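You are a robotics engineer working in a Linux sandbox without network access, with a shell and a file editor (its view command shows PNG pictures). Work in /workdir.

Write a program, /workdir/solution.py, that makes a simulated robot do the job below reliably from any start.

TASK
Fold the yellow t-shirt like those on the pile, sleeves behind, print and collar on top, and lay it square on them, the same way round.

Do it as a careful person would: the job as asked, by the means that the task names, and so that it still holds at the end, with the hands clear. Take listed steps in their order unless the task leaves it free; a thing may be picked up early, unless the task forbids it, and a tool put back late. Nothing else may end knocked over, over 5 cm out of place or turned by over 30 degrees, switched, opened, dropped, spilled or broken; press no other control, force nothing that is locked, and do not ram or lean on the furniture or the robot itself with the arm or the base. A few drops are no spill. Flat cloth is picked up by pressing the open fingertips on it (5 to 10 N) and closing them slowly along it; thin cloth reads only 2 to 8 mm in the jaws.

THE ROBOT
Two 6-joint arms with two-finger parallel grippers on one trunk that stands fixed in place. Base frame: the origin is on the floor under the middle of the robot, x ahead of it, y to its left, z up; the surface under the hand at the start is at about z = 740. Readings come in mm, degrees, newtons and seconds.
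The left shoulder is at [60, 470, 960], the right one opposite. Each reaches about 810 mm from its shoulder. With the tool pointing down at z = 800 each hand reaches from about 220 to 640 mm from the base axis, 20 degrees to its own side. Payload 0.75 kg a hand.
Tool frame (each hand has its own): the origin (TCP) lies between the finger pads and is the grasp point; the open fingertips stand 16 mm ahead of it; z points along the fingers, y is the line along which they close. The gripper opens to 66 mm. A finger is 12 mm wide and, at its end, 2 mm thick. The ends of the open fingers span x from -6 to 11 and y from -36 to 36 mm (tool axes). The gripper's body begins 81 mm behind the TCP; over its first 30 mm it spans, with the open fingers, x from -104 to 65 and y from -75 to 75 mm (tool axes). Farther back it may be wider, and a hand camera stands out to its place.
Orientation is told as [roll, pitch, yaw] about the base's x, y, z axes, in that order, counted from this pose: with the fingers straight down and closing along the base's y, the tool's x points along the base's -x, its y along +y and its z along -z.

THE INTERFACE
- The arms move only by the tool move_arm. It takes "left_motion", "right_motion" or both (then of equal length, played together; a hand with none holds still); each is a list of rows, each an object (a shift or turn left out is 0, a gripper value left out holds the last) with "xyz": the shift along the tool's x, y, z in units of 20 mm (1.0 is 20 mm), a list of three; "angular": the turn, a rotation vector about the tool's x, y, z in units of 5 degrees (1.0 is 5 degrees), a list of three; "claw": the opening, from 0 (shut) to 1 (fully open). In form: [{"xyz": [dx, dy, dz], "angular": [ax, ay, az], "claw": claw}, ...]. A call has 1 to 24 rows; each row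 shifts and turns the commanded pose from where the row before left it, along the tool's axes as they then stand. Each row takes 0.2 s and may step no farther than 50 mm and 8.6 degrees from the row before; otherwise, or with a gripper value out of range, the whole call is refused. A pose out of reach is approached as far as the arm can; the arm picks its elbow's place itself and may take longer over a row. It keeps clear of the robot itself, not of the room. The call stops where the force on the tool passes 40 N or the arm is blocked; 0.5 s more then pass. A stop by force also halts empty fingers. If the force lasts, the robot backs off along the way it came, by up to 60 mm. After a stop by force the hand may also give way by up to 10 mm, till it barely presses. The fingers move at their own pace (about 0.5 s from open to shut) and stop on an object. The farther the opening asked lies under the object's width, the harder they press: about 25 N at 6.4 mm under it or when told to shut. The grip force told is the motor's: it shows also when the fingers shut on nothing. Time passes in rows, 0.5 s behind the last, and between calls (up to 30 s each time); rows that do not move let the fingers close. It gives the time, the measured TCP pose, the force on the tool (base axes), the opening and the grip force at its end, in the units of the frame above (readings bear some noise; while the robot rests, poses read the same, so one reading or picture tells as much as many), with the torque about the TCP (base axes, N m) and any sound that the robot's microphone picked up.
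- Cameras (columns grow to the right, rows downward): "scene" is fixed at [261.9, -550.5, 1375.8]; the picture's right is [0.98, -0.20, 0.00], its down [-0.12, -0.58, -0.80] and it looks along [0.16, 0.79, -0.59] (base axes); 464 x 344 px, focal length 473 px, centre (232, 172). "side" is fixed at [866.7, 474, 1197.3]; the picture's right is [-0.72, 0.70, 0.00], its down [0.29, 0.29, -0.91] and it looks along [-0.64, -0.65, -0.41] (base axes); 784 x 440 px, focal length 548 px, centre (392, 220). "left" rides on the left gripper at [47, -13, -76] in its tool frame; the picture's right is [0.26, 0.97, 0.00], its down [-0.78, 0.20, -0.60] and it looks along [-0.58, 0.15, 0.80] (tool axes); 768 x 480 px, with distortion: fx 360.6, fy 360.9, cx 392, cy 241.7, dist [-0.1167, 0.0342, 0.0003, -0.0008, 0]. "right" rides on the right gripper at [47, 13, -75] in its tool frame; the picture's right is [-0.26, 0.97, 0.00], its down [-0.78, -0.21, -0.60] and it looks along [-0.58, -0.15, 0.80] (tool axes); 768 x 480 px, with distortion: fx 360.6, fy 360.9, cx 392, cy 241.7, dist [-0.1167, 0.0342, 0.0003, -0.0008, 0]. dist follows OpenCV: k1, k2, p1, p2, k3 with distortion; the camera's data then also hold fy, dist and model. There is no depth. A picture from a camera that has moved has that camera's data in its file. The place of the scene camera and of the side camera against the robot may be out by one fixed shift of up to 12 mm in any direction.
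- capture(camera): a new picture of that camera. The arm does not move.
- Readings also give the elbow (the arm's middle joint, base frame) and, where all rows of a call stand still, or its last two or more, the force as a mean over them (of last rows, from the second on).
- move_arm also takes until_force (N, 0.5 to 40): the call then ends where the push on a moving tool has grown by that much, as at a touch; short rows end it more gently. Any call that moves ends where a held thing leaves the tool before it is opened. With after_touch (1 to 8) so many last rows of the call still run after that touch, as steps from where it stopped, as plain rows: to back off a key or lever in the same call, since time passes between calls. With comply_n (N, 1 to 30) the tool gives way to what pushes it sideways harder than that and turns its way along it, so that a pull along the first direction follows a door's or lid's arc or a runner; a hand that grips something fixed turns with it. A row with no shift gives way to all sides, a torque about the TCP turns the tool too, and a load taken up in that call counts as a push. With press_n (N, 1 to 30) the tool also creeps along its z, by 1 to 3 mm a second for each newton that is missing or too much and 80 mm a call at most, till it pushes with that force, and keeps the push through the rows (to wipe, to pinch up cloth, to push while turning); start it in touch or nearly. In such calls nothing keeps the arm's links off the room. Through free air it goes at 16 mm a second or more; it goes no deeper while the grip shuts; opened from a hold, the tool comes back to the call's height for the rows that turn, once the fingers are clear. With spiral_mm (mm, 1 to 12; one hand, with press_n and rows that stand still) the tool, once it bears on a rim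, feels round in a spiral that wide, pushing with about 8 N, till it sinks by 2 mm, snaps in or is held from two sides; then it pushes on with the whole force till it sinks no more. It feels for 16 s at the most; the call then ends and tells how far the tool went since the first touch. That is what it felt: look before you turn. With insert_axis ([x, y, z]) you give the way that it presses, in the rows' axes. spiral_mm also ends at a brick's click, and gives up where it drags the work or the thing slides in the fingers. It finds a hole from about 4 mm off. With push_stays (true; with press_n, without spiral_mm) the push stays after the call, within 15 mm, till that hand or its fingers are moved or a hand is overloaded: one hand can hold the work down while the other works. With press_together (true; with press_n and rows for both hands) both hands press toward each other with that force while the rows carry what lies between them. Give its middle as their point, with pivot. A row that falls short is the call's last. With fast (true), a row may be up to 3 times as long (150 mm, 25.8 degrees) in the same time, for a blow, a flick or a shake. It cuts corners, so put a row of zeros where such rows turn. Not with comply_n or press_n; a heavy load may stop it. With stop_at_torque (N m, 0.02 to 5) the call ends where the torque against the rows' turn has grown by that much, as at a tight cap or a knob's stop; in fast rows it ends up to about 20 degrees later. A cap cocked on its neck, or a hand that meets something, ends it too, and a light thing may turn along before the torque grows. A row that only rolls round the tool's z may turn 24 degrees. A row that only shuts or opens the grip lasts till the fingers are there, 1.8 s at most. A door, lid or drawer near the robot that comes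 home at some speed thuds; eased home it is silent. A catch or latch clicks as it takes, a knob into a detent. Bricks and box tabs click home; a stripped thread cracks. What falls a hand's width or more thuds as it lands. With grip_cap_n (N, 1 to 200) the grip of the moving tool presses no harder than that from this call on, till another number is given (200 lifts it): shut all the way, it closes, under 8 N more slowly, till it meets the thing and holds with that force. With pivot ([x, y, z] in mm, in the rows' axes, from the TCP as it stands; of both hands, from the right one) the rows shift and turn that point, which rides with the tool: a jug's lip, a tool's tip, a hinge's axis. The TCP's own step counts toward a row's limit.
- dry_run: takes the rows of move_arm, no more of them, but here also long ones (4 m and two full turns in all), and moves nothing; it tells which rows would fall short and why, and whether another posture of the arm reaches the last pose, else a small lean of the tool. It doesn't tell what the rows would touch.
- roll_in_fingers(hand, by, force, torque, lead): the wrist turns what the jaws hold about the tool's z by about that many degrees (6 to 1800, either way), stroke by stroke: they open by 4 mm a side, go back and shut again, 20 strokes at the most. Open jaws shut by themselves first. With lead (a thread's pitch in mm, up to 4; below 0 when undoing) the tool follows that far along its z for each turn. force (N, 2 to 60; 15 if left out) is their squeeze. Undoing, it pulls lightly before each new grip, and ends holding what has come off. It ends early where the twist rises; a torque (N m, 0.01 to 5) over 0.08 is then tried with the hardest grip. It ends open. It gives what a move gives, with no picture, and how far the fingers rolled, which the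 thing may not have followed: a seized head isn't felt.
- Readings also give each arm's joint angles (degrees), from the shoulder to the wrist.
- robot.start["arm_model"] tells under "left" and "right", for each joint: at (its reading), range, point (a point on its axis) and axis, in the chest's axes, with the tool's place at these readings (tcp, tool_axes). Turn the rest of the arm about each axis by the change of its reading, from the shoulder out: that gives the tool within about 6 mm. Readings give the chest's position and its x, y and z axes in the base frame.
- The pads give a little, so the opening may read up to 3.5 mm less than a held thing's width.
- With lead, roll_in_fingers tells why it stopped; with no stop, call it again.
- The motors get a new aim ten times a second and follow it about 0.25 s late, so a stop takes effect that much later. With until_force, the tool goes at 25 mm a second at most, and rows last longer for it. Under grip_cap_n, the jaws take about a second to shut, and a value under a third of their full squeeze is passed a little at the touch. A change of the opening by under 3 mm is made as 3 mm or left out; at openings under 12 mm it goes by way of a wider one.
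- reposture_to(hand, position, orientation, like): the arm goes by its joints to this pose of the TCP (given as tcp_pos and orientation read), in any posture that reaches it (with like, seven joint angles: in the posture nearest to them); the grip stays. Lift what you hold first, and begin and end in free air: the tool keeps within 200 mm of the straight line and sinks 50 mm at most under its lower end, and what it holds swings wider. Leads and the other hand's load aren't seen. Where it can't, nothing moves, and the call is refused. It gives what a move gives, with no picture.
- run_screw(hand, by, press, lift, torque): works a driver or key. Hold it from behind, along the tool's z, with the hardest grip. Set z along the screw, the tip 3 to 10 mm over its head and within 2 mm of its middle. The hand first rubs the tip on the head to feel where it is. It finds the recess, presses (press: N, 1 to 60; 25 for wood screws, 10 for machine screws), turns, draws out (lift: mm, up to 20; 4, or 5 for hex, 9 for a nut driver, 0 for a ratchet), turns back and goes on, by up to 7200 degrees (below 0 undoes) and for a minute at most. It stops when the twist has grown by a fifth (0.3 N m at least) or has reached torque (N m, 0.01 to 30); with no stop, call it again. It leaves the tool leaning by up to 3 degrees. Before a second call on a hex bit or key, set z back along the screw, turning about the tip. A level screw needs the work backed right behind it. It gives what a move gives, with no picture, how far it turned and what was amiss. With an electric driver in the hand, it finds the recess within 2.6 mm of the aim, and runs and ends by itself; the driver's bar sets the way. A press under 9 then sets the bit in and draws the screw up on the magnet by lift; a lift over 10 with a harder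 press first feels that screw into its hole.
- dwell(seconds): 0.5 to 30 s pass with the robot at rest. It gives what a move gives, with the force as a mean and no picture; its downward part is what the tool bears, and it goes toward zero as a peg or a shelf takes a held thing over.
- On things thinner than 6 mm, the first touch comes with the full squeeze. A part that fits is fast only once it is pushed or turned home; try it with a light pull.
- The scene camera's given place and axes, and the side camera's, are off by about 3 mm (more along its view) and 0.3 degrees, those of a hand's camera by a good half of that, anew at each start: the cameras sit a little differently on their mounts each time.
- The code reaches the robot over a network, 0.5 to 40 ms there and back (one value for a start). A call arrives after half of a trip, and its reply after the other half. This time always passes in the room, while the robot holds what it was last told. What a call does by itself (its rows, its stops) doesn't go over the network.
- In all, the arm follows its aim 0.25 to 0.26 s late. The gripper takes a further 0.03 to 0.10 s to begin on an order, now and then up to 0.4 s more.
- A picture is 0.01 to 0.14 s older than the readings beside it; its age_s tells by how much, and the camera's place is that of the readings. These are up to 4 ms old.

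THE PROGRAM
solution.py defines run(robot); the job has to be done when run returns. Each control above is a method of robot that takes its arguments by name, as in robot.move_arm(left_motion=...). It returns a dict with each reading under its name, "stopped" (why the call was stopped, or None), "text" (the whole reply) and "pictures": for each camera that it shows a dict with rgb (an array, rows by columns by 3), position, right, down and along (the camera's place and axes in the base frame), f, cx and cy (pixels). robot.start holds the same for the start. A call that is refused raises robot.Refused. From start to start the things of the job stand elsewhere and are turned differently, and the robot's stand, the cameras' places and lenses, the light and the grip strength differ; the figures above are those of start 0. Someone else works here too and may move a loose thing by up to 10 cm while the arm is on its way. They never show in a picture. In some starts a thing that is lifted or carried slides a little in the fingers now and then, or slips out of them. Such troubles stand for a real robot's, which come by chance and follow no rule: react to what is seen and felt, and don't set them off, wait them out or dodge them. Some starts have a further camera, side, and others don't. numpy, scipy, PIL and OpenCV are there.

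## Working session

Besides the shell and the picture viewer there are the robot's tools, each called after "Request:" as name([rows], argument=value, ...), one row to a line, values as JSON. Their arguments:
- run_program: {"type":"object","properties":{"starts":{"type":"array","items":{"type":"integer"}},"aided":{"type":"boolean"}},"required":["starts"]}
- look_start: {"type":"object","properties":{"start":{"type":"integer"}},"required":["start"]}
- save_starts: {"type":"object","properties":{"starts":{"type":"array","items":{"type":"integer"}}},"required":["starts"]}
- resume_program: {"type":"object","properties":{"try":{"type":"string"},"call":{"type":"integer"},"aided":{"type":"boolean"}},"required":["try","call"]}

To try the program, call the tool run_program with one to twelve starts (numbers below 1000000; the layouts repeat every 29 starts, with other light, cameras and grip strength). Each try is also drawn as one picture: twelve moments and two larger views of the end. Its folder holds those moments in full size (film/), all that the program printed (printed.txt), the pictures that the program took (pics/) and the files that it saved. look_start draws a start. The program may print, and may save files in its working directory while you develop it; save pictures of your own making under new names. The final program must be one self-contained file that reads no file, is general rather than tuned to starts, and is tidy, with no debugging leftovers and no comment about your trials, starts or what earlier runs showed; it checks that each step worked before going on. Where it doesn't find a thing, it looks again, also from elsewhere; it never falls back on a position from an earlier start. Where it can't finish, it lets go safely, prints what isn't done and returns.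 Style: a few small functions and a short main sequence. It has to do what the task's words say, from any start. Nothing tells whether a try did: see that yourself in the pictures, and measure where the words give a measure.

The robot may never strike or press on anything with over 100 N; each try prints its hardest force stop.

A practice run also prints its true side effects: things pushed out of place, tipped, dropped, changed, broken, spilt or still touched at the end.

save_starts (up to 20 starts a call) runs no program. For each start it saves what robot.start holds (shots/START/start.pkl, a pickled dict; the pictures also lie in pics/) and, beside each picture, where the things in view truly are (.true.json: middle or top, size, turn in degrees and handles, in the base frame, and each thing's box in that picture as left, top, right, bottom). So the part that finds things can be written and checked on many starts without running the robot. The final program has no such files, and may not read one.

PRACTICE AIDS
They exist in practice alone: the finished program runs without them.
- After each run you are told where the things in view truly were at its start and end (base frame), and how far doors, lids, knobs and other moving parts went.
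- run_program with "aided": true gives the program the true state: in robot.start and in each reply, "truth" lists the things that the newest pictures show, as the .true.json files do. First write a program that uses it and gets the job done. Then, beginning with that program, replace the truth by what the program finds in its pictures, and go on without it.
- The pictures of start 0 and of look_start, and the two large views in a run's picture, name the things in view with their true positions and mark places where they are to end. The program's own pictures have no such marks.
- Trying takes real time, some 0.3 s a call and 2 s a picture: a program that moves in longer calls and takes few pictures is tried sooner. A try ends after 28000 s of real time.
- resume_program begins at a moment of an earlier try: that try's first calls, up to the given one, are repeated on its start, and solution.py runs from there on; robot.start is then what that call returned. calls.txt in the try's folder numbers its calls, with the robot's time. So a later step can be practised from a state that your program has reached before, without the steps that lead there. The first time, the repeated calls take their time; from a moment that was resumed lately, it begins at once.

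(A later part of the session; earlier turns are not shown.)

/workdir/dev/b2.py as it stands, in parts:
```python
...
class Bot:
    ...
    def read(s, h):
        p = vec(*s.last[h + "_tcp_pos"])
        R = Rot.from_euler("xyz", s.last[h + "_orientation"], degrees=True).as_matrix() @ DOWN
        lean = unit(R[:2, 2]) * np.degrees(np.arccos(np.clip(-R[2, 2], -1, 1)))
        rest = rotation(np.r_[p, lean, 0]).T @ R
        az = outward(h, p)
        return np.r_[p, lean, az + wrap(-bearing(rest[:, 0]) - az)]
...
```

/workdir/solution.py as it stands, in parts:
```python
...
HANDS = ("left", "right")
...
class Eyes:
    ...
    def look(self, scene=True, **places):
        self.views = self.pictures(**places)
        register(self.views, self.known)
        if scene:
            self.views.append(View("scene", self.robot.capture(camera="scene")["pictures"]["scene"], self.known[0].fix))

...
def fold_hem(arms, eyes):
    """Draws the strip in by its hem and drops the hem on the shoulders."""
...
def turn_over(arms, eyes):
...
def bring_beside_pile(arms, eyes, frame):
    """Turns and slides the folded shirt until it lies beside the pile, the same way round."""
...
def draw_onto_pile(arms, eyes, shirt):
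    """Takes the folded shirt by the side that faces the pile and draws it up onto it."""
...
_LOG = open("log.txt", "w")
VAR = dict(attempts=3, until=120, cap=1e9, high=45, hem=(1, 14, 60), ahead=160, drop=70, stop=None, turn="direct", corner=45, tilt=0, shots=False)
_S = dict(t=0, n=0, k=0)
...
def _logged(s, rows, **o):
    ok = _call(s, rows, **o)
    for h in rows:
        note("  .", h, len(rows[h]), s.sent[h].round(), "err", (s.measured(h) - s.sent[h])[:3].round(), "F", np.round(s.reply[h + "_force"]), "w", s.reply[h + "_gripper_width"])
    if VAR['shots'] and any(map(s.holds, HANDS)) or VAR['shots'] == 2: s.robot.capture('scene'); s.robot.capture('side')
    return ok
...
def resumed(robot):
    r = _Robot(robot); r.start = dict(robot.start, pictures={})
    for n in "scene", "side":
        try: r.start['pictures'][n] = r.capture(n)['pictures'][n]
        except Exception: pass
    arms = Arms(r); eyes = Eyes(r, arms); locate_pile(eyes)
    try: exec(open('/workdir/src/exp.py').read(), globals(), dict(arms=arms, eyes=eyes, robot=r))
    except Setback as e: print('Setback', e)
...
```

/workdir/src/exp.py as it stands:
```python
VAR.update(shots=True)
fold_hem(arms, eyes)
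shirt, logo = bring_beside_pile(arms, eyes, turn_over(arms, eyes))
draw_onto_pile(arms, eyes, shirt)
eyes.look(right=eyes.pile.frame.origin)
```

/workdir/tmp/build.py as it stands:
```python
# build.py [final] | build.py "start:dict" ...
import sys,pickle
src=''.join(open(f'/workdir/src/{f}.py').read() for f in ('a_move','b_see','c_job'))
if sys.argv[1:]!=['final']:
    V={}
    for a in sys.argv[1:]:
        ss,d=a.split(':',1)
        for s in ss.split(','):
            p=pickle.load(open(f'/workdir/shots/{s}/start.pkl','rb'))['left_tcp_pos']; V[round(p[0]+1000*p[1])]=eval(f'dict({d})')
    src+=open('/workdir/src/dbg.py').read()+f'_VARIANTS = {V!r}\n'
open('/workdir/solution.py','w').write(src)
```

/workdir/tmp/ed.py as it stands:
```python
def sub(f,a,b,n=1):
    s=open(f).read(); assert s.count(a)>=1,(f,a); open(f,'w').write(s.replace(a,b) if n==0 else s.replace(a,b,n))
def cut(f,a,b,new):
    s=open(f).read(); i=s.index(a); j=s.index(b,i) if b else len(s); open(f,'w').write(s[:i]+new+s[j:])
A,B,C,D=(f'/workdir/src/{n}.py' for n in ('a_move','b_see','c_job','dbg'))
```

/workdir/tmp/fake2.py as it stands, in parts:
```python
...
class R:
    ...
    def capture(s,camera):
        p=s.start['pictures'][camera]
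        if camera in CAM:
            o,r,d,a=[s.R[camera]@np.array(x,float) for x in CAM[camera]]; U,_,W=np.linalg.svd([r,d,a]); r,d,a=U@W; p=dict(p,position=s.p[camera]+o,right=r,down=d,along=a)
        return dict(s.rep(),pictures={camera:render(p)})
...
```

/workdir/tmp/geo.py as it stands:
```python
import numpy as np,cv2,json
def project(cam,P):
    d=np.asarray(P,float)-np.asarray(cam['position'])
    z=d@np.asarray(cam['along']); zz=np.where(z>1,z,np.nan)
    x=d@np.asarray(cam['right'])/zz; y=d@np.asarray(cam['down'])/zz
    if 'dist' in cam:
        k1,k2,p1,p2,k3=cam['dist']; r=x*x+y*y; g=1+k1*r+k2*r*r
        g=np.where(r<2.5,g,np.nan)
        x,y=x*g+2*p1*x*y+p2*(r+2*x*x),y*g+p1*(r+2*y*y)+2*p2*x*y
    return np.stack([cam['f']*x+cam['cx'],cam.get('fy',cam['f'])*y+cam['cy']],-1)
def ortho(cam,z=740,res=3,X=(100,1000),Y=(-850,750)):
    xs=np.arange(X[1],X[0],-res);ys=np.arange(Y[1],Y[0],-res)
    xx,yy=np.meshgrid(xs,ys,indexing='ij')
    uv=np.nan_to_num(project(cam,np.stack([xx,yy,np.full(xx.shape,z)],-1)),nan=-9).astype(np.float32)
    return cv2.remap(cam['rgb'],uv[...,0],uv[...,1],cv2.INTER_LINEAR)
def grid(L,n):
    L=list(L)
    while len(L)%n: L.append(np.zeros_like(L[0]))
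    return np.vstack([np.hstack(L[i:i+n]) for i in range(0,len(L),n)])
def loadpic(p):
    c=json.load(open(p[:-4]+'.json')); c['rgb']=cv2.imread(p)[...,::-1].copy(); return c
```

```bash
cd /workdir; ls runs | tail -30; sed -n 52,66p runs/027_start19/calls.txt | cut -c1-150; grep -n "STEP\|strip" runs/027_start19/log.txt | head -30; cat tmp/ev.sh; cat tmp/sh.py
```

```text
020_start24
021_start24
022_start24
023_start24
024_start24
025_start24
026_start0
026_start1
026_start11
026_start13
026_start16
026_start17
026_start19
026_start2
026_start22
026_start23
026_start25
026_start9
027_start0
027_start1
027_start11
027_start13
027_start16
027_start17
027_start19
027_start2
027_start22
027_start23
027_start25
027_start9
52 93.2 s move_arm
53 94.3 s move_arm
54 95.5 s move_arm
55 97.4 s move_arm
56 100.6 s move_arm
57 101.5 s move_arm
58 102.9 s move_arm
59 104.5 s move_arm
60 104.5 s capture
61 104.5 s capture
62 106.1 s capture
63 108.7 s move_arm
64 109.7 s move_arm
65 110.9 s move_arm
66 112.6 s move_arm
4:2s #3 STEP locate_pile
12:6s #7 STEP lay_out
13:6s #7 STEP spread
49:66s #35 STEP fold_near_side
76:90s #51 STEP fold_far_side
91:103s #58 STEP fold_hem
96:104s #62 strip (432+157j) 88.6 (469.9 215.2 7.1)
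113:120s #70 STEP turn_over
126:137s #80 STEP bring_beside_pile
155:166s #102 STEP draw_onto_pile
163:180s #109 STEP square_up
r=$1; shift
for s in "$@"; do echo "== $s"; grep -v "STEP\|  \. \|truth\|LOOK\|END\|VAR" runs/${r}_start$s/log.txt | sed "s/approached as far as the arm can: row [0-9]* //g; s/; the commanded pose is now the measured one//; s/(1 is at the shoulder)//" | awk '{k=$0; sub(/^[^ ]* [^ ]* SETBACK [a-z_]*/,"S",k); if(k!=p) print; p=k}' | cut -c1-${W:-170}; done
# sh.py RUN cols scale  start[:i,j,k|:pattern] ...   -> tmp/a.png
import sys,glob,cv2,numpy as np,os
sys.path.insert(0,'/workdir/tmp'); from geo import grid
run,cols,sc=sys.argv[1],int(sys.argv[2]),float(sys.argv[3]); L=[]
X=eval(os.environ.get('X','(160,820)')); Y=eval(os.environ.get('Y','(-330,560)'))
for a in sys.argv[4:]:
    s,*sel=a.split(':'); F=sorted(glob.glob(f'runs/{run}_start{s}/top*.png'))
    if sel:
        F=[f for k in sel[0].split(',') for f in ([g for g in F if os.path.basename(g).startswith(f'top{int(k):02d}')] if k.isdigit() else F[int(k):][:1] if k[0]=='-' else [g for g in F if k in g])]
    for f in F:
        im=cv2.imread(f)[(X[0]-120)//2:(X[1]-120)//2,(Y[0]+780)//2:(Y[1]+780)//2][::-1,::-1]
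        im=cv2.resize(im,None,fx=sc,fy=sc,interpolation=cv2.INTER_AREA if sc<1 else cv2.INTER_CUBIC)
        cv2.putText(im,s+':'+os.path.basename(f)[3:-4][:14],(3,12),0,.42,(0,255,0)); L.append(im)
cv2.imwrite('tmp/a.png',grid(L,cols))
```

```bash
cd /workdir; python3 - <<'E'
exec(open('/workdir/tmp/ed.py').read())
sub(D,"""    if VAR['shots'] and any(map(s.holds, HANDS)) or VAR['shots'] == 2: s.robot.capture('scene'); s.robot.capture('side')""",
"""    if _S.get('step') in VAR['shots'] and any(map(s.holds, HANDS)):
        for c in 'scene', 'side':
            if c in s.robot.start['pictures']: s.robot.capture(c)""")
sub(D,"shots=False","shots=()")
open('/workdir/src/exp.py','w').write('''VAR.update(shots=("fold_hem", "swing_round", "peel", "draw_onto_pile"))
fold_hem(arms, eyes)
shirt, logo = bring_beside_pile(arms, eyes, turn_over(arms, eyes))
draw_onto_pile(arms, eyes, shirt)
eyes.look(right=eyes.pile.frame.origin)
''')
E
B='attempts=1,until=0,cap=240,shots=("swing_round","draw_onto_pile")'
python3 tmp/build.py "0,13:$B,hem=(1,14,60),high=45,turn='direct'" "4,22:$B,hem=(1,14,60),high=45,turn='first',corner=15,tilt=20" "1,16:$B,hem=(1,10,48),high=30,turn='peel'" "9,23:$B,hem=(1,10,48),high=30,turn='direct'" "2,17:$B,hem=(1j,22,44),high=45,turn='first',corner=15,tilt=20" "11,25:$B,hem=(1j,22,44),high=45,turn='direct'"; tail -1 solution.py | cut -c1-300; python3 tmp/fake2.py 24 583-320j 12 | tail -3; grep -c '!!' tmp/f/log.txt
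```

```text
_VARIANTS = {99538: {'attempts': 1, 'until': 0, 'cap': 240, 'shots': ('swing_round', 'draw_onto_pile'), 'hem': (1, 14, 60), 'high': 45, 'turn': 'direct'}, 151420: {'attempts': 1, 'until': 0, 'cap': 240, 'shots': ('swing_round', 'draw_onto_pile'), 'hem': (1, 14, 60), 'high': 45, 'turn': 'direct'}, 95
The shirt lies folded on the pile.
0
```

Request:
run_program(starts=[0,1,2,4,9,11,13,16,17,22,23,25], aided=true)

```text
start 0: the program ran to its end; ended at 122 s after 64 calls; force stops 0; side effects: none; picture: runs/028_start0/film.png
truly, at the start (base frame, mm): yellow t-shirt middle [474.0, 209.0, 777.0], its own corners (two of the hem, then the upper outer ends) [[443.0, 243.0, 741.0], [484.0, 215.0, 742.0], [469.0, 103.0, 741.0], [457.0, 170.0, 741.0]], the middle of its top edge [473.0, 175.0, 801.0], 16% lying open
truly, at the end (base frame, mm): yellow t-shirt middle [414.0, 178.0, 748.0], its own corners (two of the hem, then the upper outer ends) [[493.0, -84.0, 753.0], [341.0, -56.0, 747.0], [470.0, 312.0, 751.0], [390.0, 270.0, 765.0]], the middle of its top edge [424.0, 391.0, 742.0], 53% lying open
Setback: the right hand does not reach the cloth

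start 1: the program ran to its end; ended at 219 s after 145 calls; force stops 0; side effects: none; picture: runs/028_start1/film.png
truly, at the start (base frame, mm): yellow t-shirt middle [458.0, 349.0, 777.0], its own corners (two of the hem, then the upper outer ends) [[438.0, 392.0, 741.0], [469.0, 352.0, 742.0], [420.0, 250.0, 741.0], [429.0, 317.0, 741.0]], the middle of its top edge [446.0, 318.0, 801.0], 16% lying open; folded yellow t-shirt middle [492.0, -262.0, 771.0], turned -58.0 degrees; folded yellow t-shirt middle [497.0, -253.0, 750.0], turned -61.0 degrees
truly, at the end (base frame, mm): yellow t-shirt middle [467.0, -217.0, 788.0], its own corners (two of the hem, then the upper outer ends) [[395.0, -83.0, 748.0], [532.0, -115.0, 790.0], [503.0, -214.0, 808.0], [492.0, -158.0, 795.0]], the middle of its top edge [589.0, -183.0, 781.0], 31% lying open
Setback: the shirt lies askew on the pile

start 2: the program ran to its end; ended at 89 s after 53 calls; force stops 0; side effects: none; picture: runs/028_start2/film.png
truly, at the start (base frame, mm): yellow t-shirt middle [356.0, 196.0, 777.0], its own corners (two of the hem, then the upper outer ends) [[331.0, 235.0, 741.0], [366.0, 200.0, 742.0], [331.0, 93.0, 741.0], [331.0, 160.0, 741.0]], the middle of its top edge [348.0, 163.0, 801.0], 16% lying open
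truly, at the end (base frame, mm): yellow t-shirt middle [431.0, 188.0, 749.0], its own corners (two of the hem, then the upper outer ends) [[305.0, -82.0, 747.0], [606.0, 65.0, 742.0], [453.0, 415.0, 751.0], [582.0, 142.0, 744.0]], the middle of its top edge [416.0, 371.0, 742.0], 50% lying open
Setback: the hem does not lie open

start 4: the program ran to its end; ended at 163 s after 85 calls; force stops 0; side effects: none; picture: runs/028_start4/film.png
truly, at the start (base frame, mm): yellow t-shirt middle [354.0, 169.0, 777.0], its own corners (two of the hem, then the upper outer ends) [[341.0, 215.0, 741.0], [365.0, 170.0, 742.0], [302.0, 77.0, 741.0], [321.0, 142.0, 741.0]], the middle of its top edge [338.0, 140.0, 801.0], 16% lying open; folded yellow t-shirt middle [437.0, -351.0, 771.0], turned -97.0 degrees; folded yellow t-shirt middle [446.0, -355.0, 750.0], turned -100.0 degrees
truly, at the end (base frame, mm): yellow t-shirt middle [446.0, 139.0, 746.0], its own corners (two of the hem, then the upper outer ends) [[341.0, -103.0, 745.0], [534.0, -107.0, 742.0], [666.0, 236.0, 741.0], [468.0, 264.0, 751.0]], the middle of its top edge [416.0, 353.0, 742.0], 72% lying open
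Setback: the near side did not fold straight

start 9: the program ran to its end; ended at 98 s after 53 calls; force stops 0; side effects: none; picture: runs/028_start9/film.png
truly, at the start (base frame, mm): yellow t-shirt middle [440.0, 193.0, 777.0], its own corners (two of the hem, then the upper outer ends) [[429.0, 239.0, 741.0], [452.0, 194.0, 742.0], [385.0, 103.0, 741.0], [407.0, 168.0, 741.0]], the middle of its top edge [423.0, 165.0, 801.0], 16% lying open; folded yellow t-shirt middle [513.0, -432.0, 771.0], turned -110.0 degrees; folded yellow t-shirt middle [523.0, -430.0, 750.0], turned -113.0 degrees
truly, at the end (base frame, mm): yellow t-shirt middle [401.0, 166.0, 751.0], its own corners (two of the hem, then the upper outer ends) [[263.0, -31.0, 765.0], [383.0, -32.0, 744.0], [463.0, 348.0, 750.0], [606.0, 148.0, 750.0]], the middle of its top edge [428.0, 367.0, 742.0], 46% lying open
Setback: the hem does not lie open

start 11: the program ran to its end; ended at 49 s after 24 calls; force stops 0; side effects: none; picture: runs/028_start11/film.png
truly, at the start (base frame, mm): yellow t-shirt middle [463.0, 129.0, 777.0], its own corners (two of the hem, then the upper outer ends) [[454.0, 175.0, 741.0], [474.0, 129.0, 742.0], [403.0, 41.0, 741.0], [428.0, 105.0, 741.0]], the middle of its top edge [444.0, 101.0, 801.0], 16% lying open; folded yellow t-shirt middle [473.0, -420.0, 771.0], turned -104.0 degrees; folded yellow t-shirt middle [483.0, -421.0, 750.0], turned -107.0 degrees
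truly, at the end (base frame, mm): yellow t-shirt middle [407.0, 149.0, 764.0], its own corners (two of the hem, then the upper outer ends) [[643.0, 110.0, 742.0], [368.0, 73.0, 746.0], [417.0, 191.0, 793.0], [451.0, 112.0, 741.0]], the middle of its top edge [390.0, 145.0, 800.0], 26% lying open
Setback: the cloth slipped out of the fingers

start 13: the program ran to its end; ended at 121 s after 76 calls; force stops 0; side effects: none; picture: runs/028_start13/film.png
truly, at the start (base frame, mm): yellow t-shirt middle [409.0, 281.0, 777.0], its own corners (two of the hem, then the upper outer ends) [[374.0, 313.0, 741.0], [418.0, 288.0, 742.0], [413.0, 176.0, 741.0], [395.0, 241.0, 741.0]], the middle of its top edge [410.0, 248.0, 801.0], 16% lying open; folded yellow t-shirt middle [409.0, -280.0, 771.0], turned -109.0 degrees; folded yellow t-shirt middle [419.0, -279.0, 750.0], turned -112.0 degrees
truly, at the end (base frame, mm): yellow t-shirt middle [415.0, 169.0, 748.0], its own corners (two of the hem, then the upper outer ends) [[499.0, -97.0, 752.0], [344.0, -52.0, 749.0], [468.0, 301.0, 748.0], [403.0, 262.0, 762.0]], the middle of its top edge [436.0, 382.0, 742.0], 54% lying open
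Setback: the right hand does not reach the cloth

start 16: the program ran to its end; ended at 113 s after 68 calls; force stops 0; side effects: none; picture: runs/028_start16/film.png
truly, at the start (base frame, mm): yellow t-shirt middle [349.0, 348.0, 777.0], its own corners (two of the hem, then the upper outer ends) [[328.0, 390.0, 741.0], [360.0, 351.0, 742.0], [312.0, 248.0, 741.0], [320.0, 316.0, 741.0]], the middle of its top edge [337.0, 316.0, 801.0], 16% lying open; folded yellow t-shirt middle [408.0, -287.0, 771.0], turned -73.0 degrees; folded yellow t-shirt middle [417.0, -274.0, 750.0], turned -75.0 degrees
truly, at the end (base frame, mm): yellow t-shirt middle [413.0, 169.0, 747.0], its own corners (two of the hem, then the upper outer ends) [[485.0, -99.0, 744.0], [345.0, -55.0, 747.0], [463.0, 299.0, 746.0], [405.0, 260.0, 759.0]], the middle of its top edge [437.0, 381.0, 742.0], 55% lying open
Setback: the right hand does not reach the cloth

start 17: the program ran to its end; ended at 129 s after 77 calls; force stops 0; side effects: none; picture: runs/028_start17/film.png
truly, at the start (base frame, mm): yellow t-shirt middle [371.0, 198.0, 777.0], its own corners (two of the hem, then the upper outer ends) [[342.0, 236.0, 741.0], [381.0, 204.0, 742.0], [356.0, 94.0, 741.0], [350.0, 161.0, 741.0]], the middle of its top edge [366.0, 166.0, 801.0], 16% lying open
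truly, at the end (base frame, mm): yellow t-shirt middle [439.0, 195.0, 744.0], its own corners (two of the hem, then the upper outer ends) [[559.0, -53.0, 742.0], [348.0, -50.0, 747.0], [456.0, 320.0, 749.0], [666.0, 301.0, 741.0]], the middle of its top edge [421.0, 394.0, 714.0], 77% lying open
Setback: the collar does not show

start 22: the program ran to its end; ended at 107 s after 64 calls; force stops 0; side effects: none; picture: runs/028_start22/film.png
truly, at the start (base frame, mm): yellow t-shirt middle [419.0, 172.0, 777.0], its own corners (two of the hem, then the upper outer ends) [[391.0, 210.0, 741.0], [429.0, 177.0, 742.0], [403.0, 67.0, 741.0], [398.0, 135.0, 741.0]], the middle of its top edge [414.0, 139.0, 801.0], 16% lying open; folded yellow t-shirt middle [416.0, -482.0, 771.0], turned -60.0 degrees; folded yellow t-shirt middle [422.0, -474.0, 750.0], turned -62.0 degrees
truly, at the end (base frame, mm): yellow t-shirt middle [404.0, 169.0, 748.0], its own corners (two of the hem, then the upper outer ends) [[444.0, -95.0, 758.0], [328.0, -58.0, 746.0], [460.0, 289.0, 750.0], [382.0, 270.0, 763.0]], the middle of its top edge [431.0, 378.0, 737.0], 52% lying open
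Setback: the right hand does not reach the cloth

start 23: the program ran to its end; ended at 96 s after 51 calls; force stops 0; side effects: none; picture: runs/028_start23/film.png
truly, at the start (base frame, mm): yellow t-shirt middle [435.0, 185.0, 777.0], its own corners (two of the hem, then the upper outer ends) [[423.0, 231.0, 741.0], [447.0, 186.0, 742.0], [381.0, 94.0, 741.0], [402.0, 159.0, 741.0]], the middle of its top edge [418.0, 157.0, 801.0], 16% lying open
truly, at the end (base frame, mm): yellow t-shirt middle [438.0, 121.0, 767.0], its own corners (two of the hem, then the upper outer ends) [[581.0, 42.0, 744.0], [509.0, 15.0, 750.0], [425.0, 216.0, 741.0], [338.0, 60.0, 741.0]], the middle of its top edge [427.0, 235.0, 754.0], 21% lying open
Setback: the cloth slipped out of the fingers

start 25: the program ran to its end; ended at 120 s after 72 calls; force stops 0; side effects: none; picture: runs/028_start25/film.png
truly, at the start (base frame, mm): yellow t-shirt middle [323.0, 320.0, 777.0], its own corners (two of the hem, then the upper outer ends) [[305.0, 364.0, 741.0], [334.0, 323.0, 742.0], [281.0, 223.0, 741.0], [293.0, 290.0, 741.0]], the middle of its top edge [310.0, 290.0, 801.0], 16% lying open; folded yellow t-shirt middle [390.0, -218.0, 771.0], turned -97.0 degrees; folded yellow t-shirt middle [399.0, -221.0, 750.0], turned -100.0 degrees
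truly, at the end (base frame, mm): yellow t-shirt middle [424.0, 182.0, 747.0], its own corners (two of the hem, then the upper outer ends) [[465.0, -69.0, 757.0], [371.0, -61.0, 748.0], [470.0, 314.0, 749.0], [381.0, 290.0, 764.0]], the middle of its top edge [430.0, 393.0, 742.0], 54% lying open
Setback: the right hand does not reach the cloth
```

Request:
resume_program(try="027_start19", call=59, aided=true)

```text
start 19: the program ran to its end; ended at 155 s after 44 calls; force stops 0; side effects: none; picture: runs/029_start19/film.png
truly, at the start (base frame, mm): yellow t-shirt middle [471.0, 334.0, 777.0], its own corners (two of the hem, then the upper outer ends) [[444.0, 373.0, 741.0], [482.0, 339.0, 742.0], [451.0, 230.0, 741.0], [449.0, 298.0, 741.0]], the middle of its top edge [465.0, 301.0, 801.0], 16% lying open; folded yellow t-shirt middle [583.0, -320.0, 771.0], turned -78.0 degrees; folded yellow t-shirt middle [594.0, -307.0, 750.0], turned -81.0 degrees
truly, at the end (base frame, mm): yellow t-shirt middle [518.0, -41.0, 755.0], its own corners (two of the hem, then the upper outer ends) [[486.0, 9.0, 742.0], [384.0, -46.0, 742.0], [606.0, -16.0, 741.0], [525.0, -21.0, 744.0]], the middle of its top edge [671.0, -28.0, 753.0], 35% lying open
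Setback the shirt is not folded to the pile's size
```

```bash
cd /workdir; sh tmp/ev.sh 028 0 1 2 4 9 11 13 16 17 22 23 25 | grep -v "left edge\|clock"; grep -h "clock\|END" runs/028_start1/log.txt runs/029_start19/log.txt; sh tmp/ev.sh 029 19; python3 tmp/sh.py 029 4 .9 19
```

```text
== 0
21s #12 tail -10.0
44s #23 diagonal True False -119.6 115176.0
72s #35 flat True (425+316j) -101.6 -93.6 97.7 8.9 (471+79j)
98s #47 flat False (405+410j) -94.0 -90.3 104.9 6.6 (480+142j)
113s #58 strip (410+161j) 88.0 (471.0 212.0 6.1)
113s #58 SETBACK fold_hem the right hand does not reach the cloth
== 1
24s #16 tail -16.0
44s #27 diagonal True False -130.4 118300.0
64s #39 flat True (443+393j) -84.5 -88.6 109.5 14.8 (467+134j)
85s #51 flat False (431+417j) -92.4 -91.4 109.6 12.8 (469+180j)
102s #62 strip (430+170j) 88.2 (472.0 223.1 8.7)
120s #72 bundle (421+71j) 85.9 (253.1 251.2 9.1)
138s #83 bundle (426+180j) -95.7 (215.3 237.7 12.0)
138s #83 stage (495-269j) 30.5 (232.3 209.9 1.6) (-45-196j) 126.3 (26-24j) -10.3
154s #92 bundle (393-15j) 23.2 (222.4 237.6 8.2)
154s #92 stage (495-269j) 30.6 (232.6 209.8 1.4) (-12-2j) 7.4 (27-24j) 1.3
165s #101 bundle (387-23j) 31.2 (226.5 238.6 12.0)
165s #101 stage (495-268j) 30.7 (232.7 209.7 2.0) (-6+7j) -0.6 (25-24j) 0.6
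182s #115 on pile (-10+13j) 4.0
191s #123 on pile (-5+9j) 3.4
201s #131 on pile (-6+7j) -2.2
210s #139 on pile (-8+3j) 8.1
210s #139 SETBACK square_up the shirt lies askew on the pile
== 2
20s #12 tail -6.0
41s #23 diagonal True False -127.4 112548.0
60s #35 flat True (450+315j) -102.0 -95.1 116.8 32.4 (460-20j)
80s #47 flat False (513+315j) -144.2 -99.6 243.6 90.8 (343+15j)
80s #47 SETBACK fold_near_side the hem does not lie open
== 4
20s #12 tail 28.0
39s #23 diagonal True False -130.8 117404.0
64s #35 flat True (438+328j) -99.2 -95.0 94.7 60.9 (484+77j)
86s #47 flat False (432+414j) -95.2 -86.8 122.8 100.7 (503+96j)
108s #59 flat True (427+363j) -93.1 -90.0 95.9 101.6 (489+119j)
134s #71 flat False (415+414j) -93.0 -85.2 118.5 111.6 (503+103j)
153s #79 SETBACK fold_near_side the near side did not fold straight
== 9
22s #12 tail 12.0
41s #23 diagonal True False -126.9 124436.0
65s #35 flat True (433+319j) -102.8 -92.5 107.5 6.9 (476+2j)
87s #47 flat False (430+377j) -114.9 -73.9 155.6 7.3 (287+98j)
87s #47 SETBACK fold_near_side the hem does not lie open
== 11
21s #12 tail -4.0
36s #17 SETBACK spread the cloth slipped out of the fingers
== 13
30s #24 tail -12.0
50s #35 diagonal True False -126.1 113992.0
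74s #47 flat True (433+335j) -97.5 -94.2 109.6 5.6 (478+99j)
96s #59 flat False (420+403j) -94.7 -92.4 111.9 9.7 (492+140j)
112s #70 strip (410+156j) 85.6 (472.1 217.8 6.1)
112s #70 SETBACK fold_hem the right hand does not reach the cloth
== 16
24s #16 tail -18.0
43s #27 diagonal True False -123.9 110080.0
63s #39 flat True (429+325j) -99.6 -94.3 109.2 4.9 (442+88j)
84s #51 flat False (420+405j) -96.6 -91.9 116.5 5.6 (483+138j)
104s #62 strip (408+156j) 84.3 (462.5 221.0 12.3)
104s #62 SETBACK fold_hem the right hand does not reach the cloth
== 17
20s #12 tail 10.0
41s #23 diagonal True False -127.4 129988.0
60s #35 flat True (444+328j) -96.0 -92.2 103.9 19.2 (479+58j)
81s #47 flat False (436+396j) -89.3 -89.6 111.9 72.2 (473+146j)
100s #59 flat True (442+359j) -96.5 -92.1 129.2 10.5 (481+148j)
120s #71 SETBACK fold_near_side the collar does not show
== 22
22s #12 tail 6.0
41s #23 diagonal True False -130.8 113880.0
60s #35 flat True (426+339j) -87.6 -91.3 99.9 9.2 (461+175j)
82s #47 flat False (413+398j) -95.1 -94.4 104.7 8.3 (481+161j)
98s #58 strip (397+151j) 84.0 (472.6 201.8 7.9)
98s #58 SETBACK fold_hem the right hand does not reach the cloth
== 23
24s #16 tail -26.0
42s #27 diagonal True False -120.8 115656.0
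65s #39 flat True (428+309j) -101.1 -93.0 111.4 25.7 (470-8j)
81s #44 SETBACK fold_near_side the cloth slipped out of the fingers
84s #46 !! None ['right hand out of reach, (row 5: the arm is stretched; short by 18.0 mm and 3.0 degrees)']
== 25
24s #16 tail -40.0
52s #31 diagonal True False -127.9 113872.0
76s #43 flat True (436+391j) -91.5 -95.2 107.4 6.3 (457+166j)
96s #55 flat False (412+405j) -89.1 -90.0 106.8 6.0 (482+174j)
111s #66 strip (422+157j) 88.6 (472.1 212.4 9.5)
111s #66 SETBACK fold_hem the right hand does not reach the cloth
0s #0 clock 17:38:11
219s #145 END 18:12:50
0s #0 clock 18:24:07
154s #44 END 18:28:08
== 19
0s #0 clock 18:24:07
106s #5 left edge 570.0
111s #9 strip (435+156j) 88.4 (471.2 216.0 6.6)
129s #23 bundle (418+74j) 85.3 (238.1 221.9 6.0)
147s #33 !! None ['right hand out of reach, (row 13: joint 2 at its end ; short by 5.0 mm and 0.0 degrees)']
154s #44 bundle (530-41j) 4.2 (334.1 219.6 14.0)
154s #44 SETBACK bring_beside_pile the shirt is not folded to the pile's size
```

View /workdir/tmp/a.png

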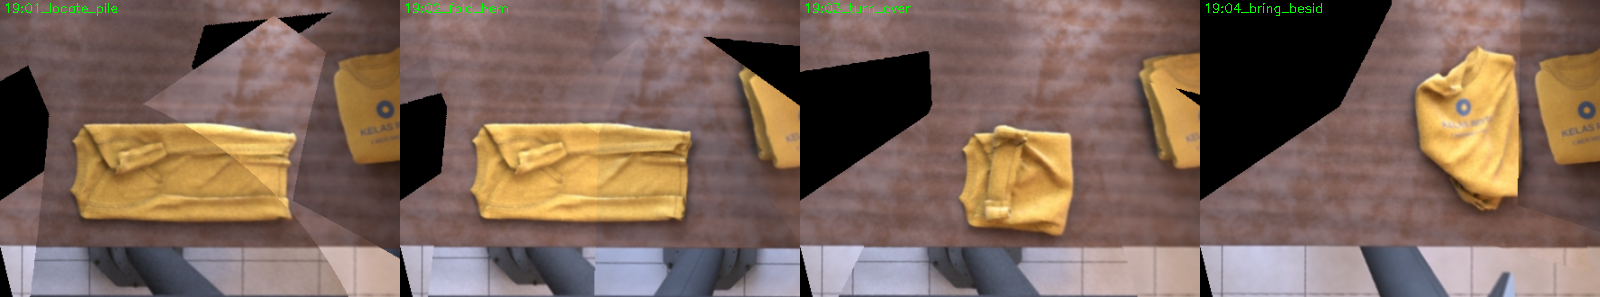

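```bash
cd /workdir; ls runs/029_start19/pics | grep png | tr '\n' ' '; grep -v "truth" runs/029_start19/log.txt | cut -c1-170 | sed -n 8,70p; cat tmp/z.py
```

```text
076_scene.png 077_side.png 079_left.png 080_right.png 083_left.png 084_right.png 085_scene.png 091_scene.png 092_side.png 094_scene.png 095_side.png 099_left.png 100_scene.png 106_scene.png 107_side.png 109_scene.png 110_side.png 112_scene.png 113_side.png 115_scene.png 116_side.png 120_right.png 121_left.png 122_scene.png 111s #6   . left 5 [ 540.  450. 1270.   36.   -2. -162.] err [ 6. -2.  2.] F [-9. -0. -9.] w 66.0
111s #6   . right 5 [ 520. -215. 1270.   39.   22.  189.] err [ 3. 13.  4.] F [-5. -3. -6.] w 65.3
111s #9 LOOK 2 fold_hem fix [[-1.89, -2.25, 1.48, 2.85, -0.86, -0.63], [-2.24, -1.25, -0.94, 0.52, -5.73, -1.11], [-0.07, -0.02, -0.09, 1.37, -0.38, -2.11]]
111s #9 strip (435+156j) 88.4 (471.2 216.0 6.6)
115s #10   . left 8 [513. -61. 849.  10. -44. -77.] err [-2.  7. -8.] F [-8.  7.  0.] w 43.9
115s #10   . right 8 [341. -69. 849.   1.  35.  88.] err [10. 12. 12.] F [2. 0. 2.] w 44.6
116s #11   . left 2 [513. -61. 787.  10. -44. -77.] err [ 0.  5. -7.] F [-10.   9.   4.] w 43.9
116s #11   . right 2 [341. -69. 787.   1.  35.  88.] err [ 9. 12. 13.] F [1. 1. 3.] w 44.6
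118s #12   . left 3 [512. -66. 763.  11. -44. -77.] err [7. 4. 1.] F [-7.  6.  7.] w 43.9
118s #12   . right 3 [332. -81. 744.   1.  33.  88.] err [11. 12. 14.] F [1. 1. 6.] w 44.2
119s #13   . left 1 [512. -66. 763.  11. -44. -77.] err [6. 3. 1.] F [-8.  8.  6.] w 4.0
119s #13   . right 1 [332. -81. 744.   1.  33.  88.] err [12. 11. 13.] F [ 1. -1.  4.] w 4.3
124s #16   . left 20 [521. 103. 810.  -2. -55. -92.] err [9. 1. 2.] F [ 0. -1.  2.] w 4.0
124s #16   . right 20 [342. 108. 810.   1.  20.  88.] err [5. 1. 2.] F [ -6. -15.   1.] w 4.3
125s #19   . left 1 [521. 103. 810.  -2. -55. -92.] err [8. 1. 1.] F [-4.  0.  2.] w 39.9
125s #19   . right 1 [342. 108. 810.   1.  20.  88.] err [4. 2. 2.] F [ -6. -12.   2.] w 40.3
126s #20   . left 4 [522. 128. 905.  -2. -55. -92.] err [  5.   3. -16.] F [ 0. -1. -3.] w 39.9
126s #20   . right 4 [343. 133. 905.   4.  26.  88.] err [  7.   4. -13.] F [ 7. 13. -1.] w 40.3
126s #20 STEP turn_over
129s #21   . left 10 [ 520.  275. 1270.   37.  -16. -183.] err [4. 5. 1.] F [-6.  4. -8.] w 66.0
129s #21   . right 10 [ 550. -635. 1270.   41.  -14.  141.] err [ 6.  6. -3.] F [ -9.   3. -10.] w 66.0
129s #23 LOOK 3 turn_over fix [[-1.83, -2.3, 1.56, 1.1, 0.45, -0.9], [-0.07, -0.02, -0.09, 1.37, -0.38, -2.11]]
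129s #23 bundle (418+74j) 85.3 (238.1 221.9 6.0)
129s #23 STEP swing_round
134s #24   . left 11 [519. 152. 846.   0.   0. -50.] err [5. 9. 0.] F [-10.   7.   1.] w 57.8
134s #24   . right 11 [330. 166. 849.  30.  25.  40.] err [ 2. 12.  3.] F [ -4. -15.   1.] w 58.1
134s #25   . left 2 [519. 152. 784.   0.   0. -50.] err [9. 4. 5.] F [ 2. -0.  3.] w 57.8
134s #25   . right 2 [330. 166. 787.  30.  25.  40.] err [ 2. 14.  9.] F [1. 3. 2.] w 58.1
136s #26   . left 3 [509. 147. 748.   0.   0. -50.] err [13.  4. 11.] F [ 4. -1. 13.] w 57.8
136s #26   . right 3 [327. 154. 747.  30.  25.  40.] err [ 2. 18. 21.] F [ 2. 12.  7.] w 57.8
138s #27   . left 1 [509. 147. 748.   0.   0. -50.] err [ 8. -5. 11.] F [-0. -2. 12.] w 3.3
138s #27   . right 1 [327. 154. 747.  30.  25.  40.] err [10. 12. 17.] F [ -2. -10.   8.] w 1.7
143s #30   . left 24 [606.  55. 782.  16. -27.  55.] err [-161.  -14.  227.] F [ 12. -11.   3.] w 3.3
143s #30   . right 24 [ 637. -116.  782.   14.   27.  145.] err [-243.   -5.  240.] F [ 0.  1. -2.] w 1.7
147s #33 !! None ['right hand out of reach, approached as far as the arm can: row 13 (row 13: joint 2 at its end (1 is at the shoulder); short by 5.0 mm and 0.0 degrees)'
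147s #33   . left 16 [558.  51. 838.   5. -20.  55.] err [0. 0. 0.] F [-11.   9.   0.] w 3.3
147s #33   . right 16 [ 582. -114.  849.   -2.   21.  146.] err [0. 0. 0.] F [-4. -1.  2.] w 1.7
148s #36   . left 4 [606.  55. 782.  16. -27.  55.] err [-0. -5.  2.] F [-8.  6.  3.] w 3.3
148s #36   . right 4 [ 637. -116.  782.   14.   27.  145.] err [5. 2. 8.] F [3. 3. 3.] w 1.7
150s #39   . left 1 [606.  55. 782.  16. -27.  55.] err [ 0. -5.  2.] F [-12.   9.   3.] w 40.3
150s #39   . right 1 [ 637. -116.  782.   14.   27.  145.] err [5. 2. 8.] F [-1. -0.  3.] w 39.6
151s #40   . left 4 [631.  60. 877.  22. -29.  55.] err [ -1.  -2. -17.] F [ 2. -1. -3.] w 40.3
151s #40   . right 4 [ 662. -112.  877.   23.   30.  145.] err [  3.   2. -14.] F [16.  8. -2.] w 39.9
151s #40 STEP bring_beside_pile
154s #41   . left 12 [ 600.  227. 1270.   53.  -24. -184.] err [  0.   0. -11.] F [ 4. -2.  1.] w 66.0
154s #41   . right 12 [ 600. -535. 1270.   47.   -6.  153.] err [ -4. -10. -18.] F [ 8. -1.  5.] w 65.7
154s #44 LOOK 4 bring_beside_pile fix [[-2.05, -1.25, 0.03, 1.27, -1.19, 0.31], [-1.93, -2.2, 1.54, 2.13, 0.43, 0.51], [-0.07, -0.02, -0.09, 1.37, -0.38, -2.11]]
154s #44 bundle (530-41j) 4.2 (334.1 219.6 14.0)
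154s #44 SETBACK bring_beside_pile the shirt is not folded to the pile's size
154s #44 END 18:28:08
# zoomed crops round the cloth: z.py dir cols pattern...
import sys,glob; sys.path.insert(0,'/workdir/tmp')
from geo import *
d=glob.glob('runs/'+sys.argv[1]+'*')[0]; L=[]
for spec in sys.argv[3:]:
    name,*at=spec.split('@')
    for f in sorted(glob.glob(f'{d}/pics/{name}.png')):
        c=loadpic(f); im=c['rgb']
        if at:
            p=np.array(eval(at[0]),float); u=project(c,p); r=210*c['f']/((p-c['position'])@c['along'])
            if not np.isfinite(u).all(): continue
            s=200/r; im=cv2.warpAffine(im,np.array([[s,0,200-s*u[0]],[0,s,200-s*u[1]]]),(400,400),flags=cv2.INTER_CUBIC)
        else:
            s=400/im.shape[1]; im=cv2.warpAffine(im,np.array([[s,0,0],[0,s,0.]]),(400,400))
        cv2.putText(im,f.split('/')[-1][:-4],(3,14),0,.45,(0,255,0),1); L.append(im)
cv2.imwrite('tmp/a.png',grid(L,int(sys.argv[2]))[...,::-1])
```

```bash
cd /workdir; python3 tmp/sh.py 028 6 .72 0:-3,-2,-1 13:-3,-2,-1 16:-3,-2,-1 22:-3,-2,-1 25:-3,-2,-1 1:4,5,6,7,8,9,10,11,-1
```

```text
(no output)
```

View /workdir/tmp/a.png

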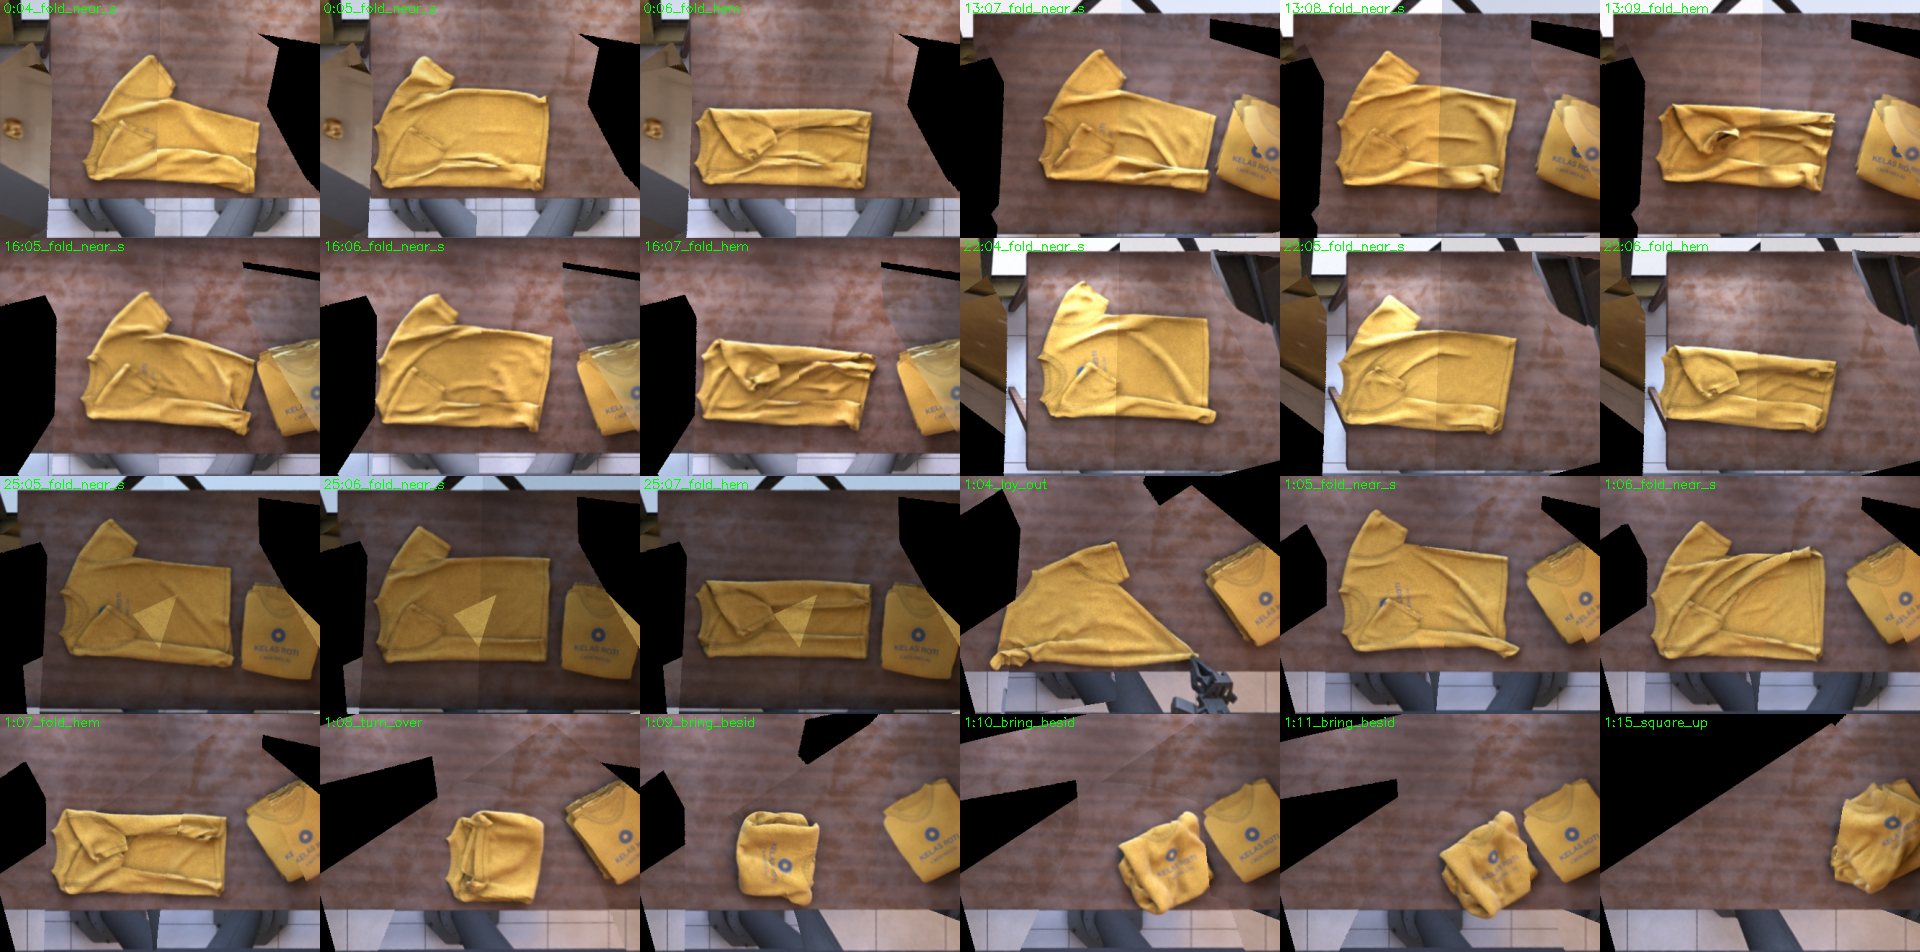

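```bash
cd /workdir; python3 tmp/z.py 029_start19 4 '091_*@430,0,780' '092_*@430,0,780' '094_*@430,80,780' '095_*@430,80,780' '100_*@430,80,780' '106_*@430,80,780' '107_*@430,80,780' '109_*@430,0,900' '110_*@430,0,900' '113_*@500,0,800' '116_*@500,0,800' '122_*@520,-40,780'
```

```text
(no output)
```

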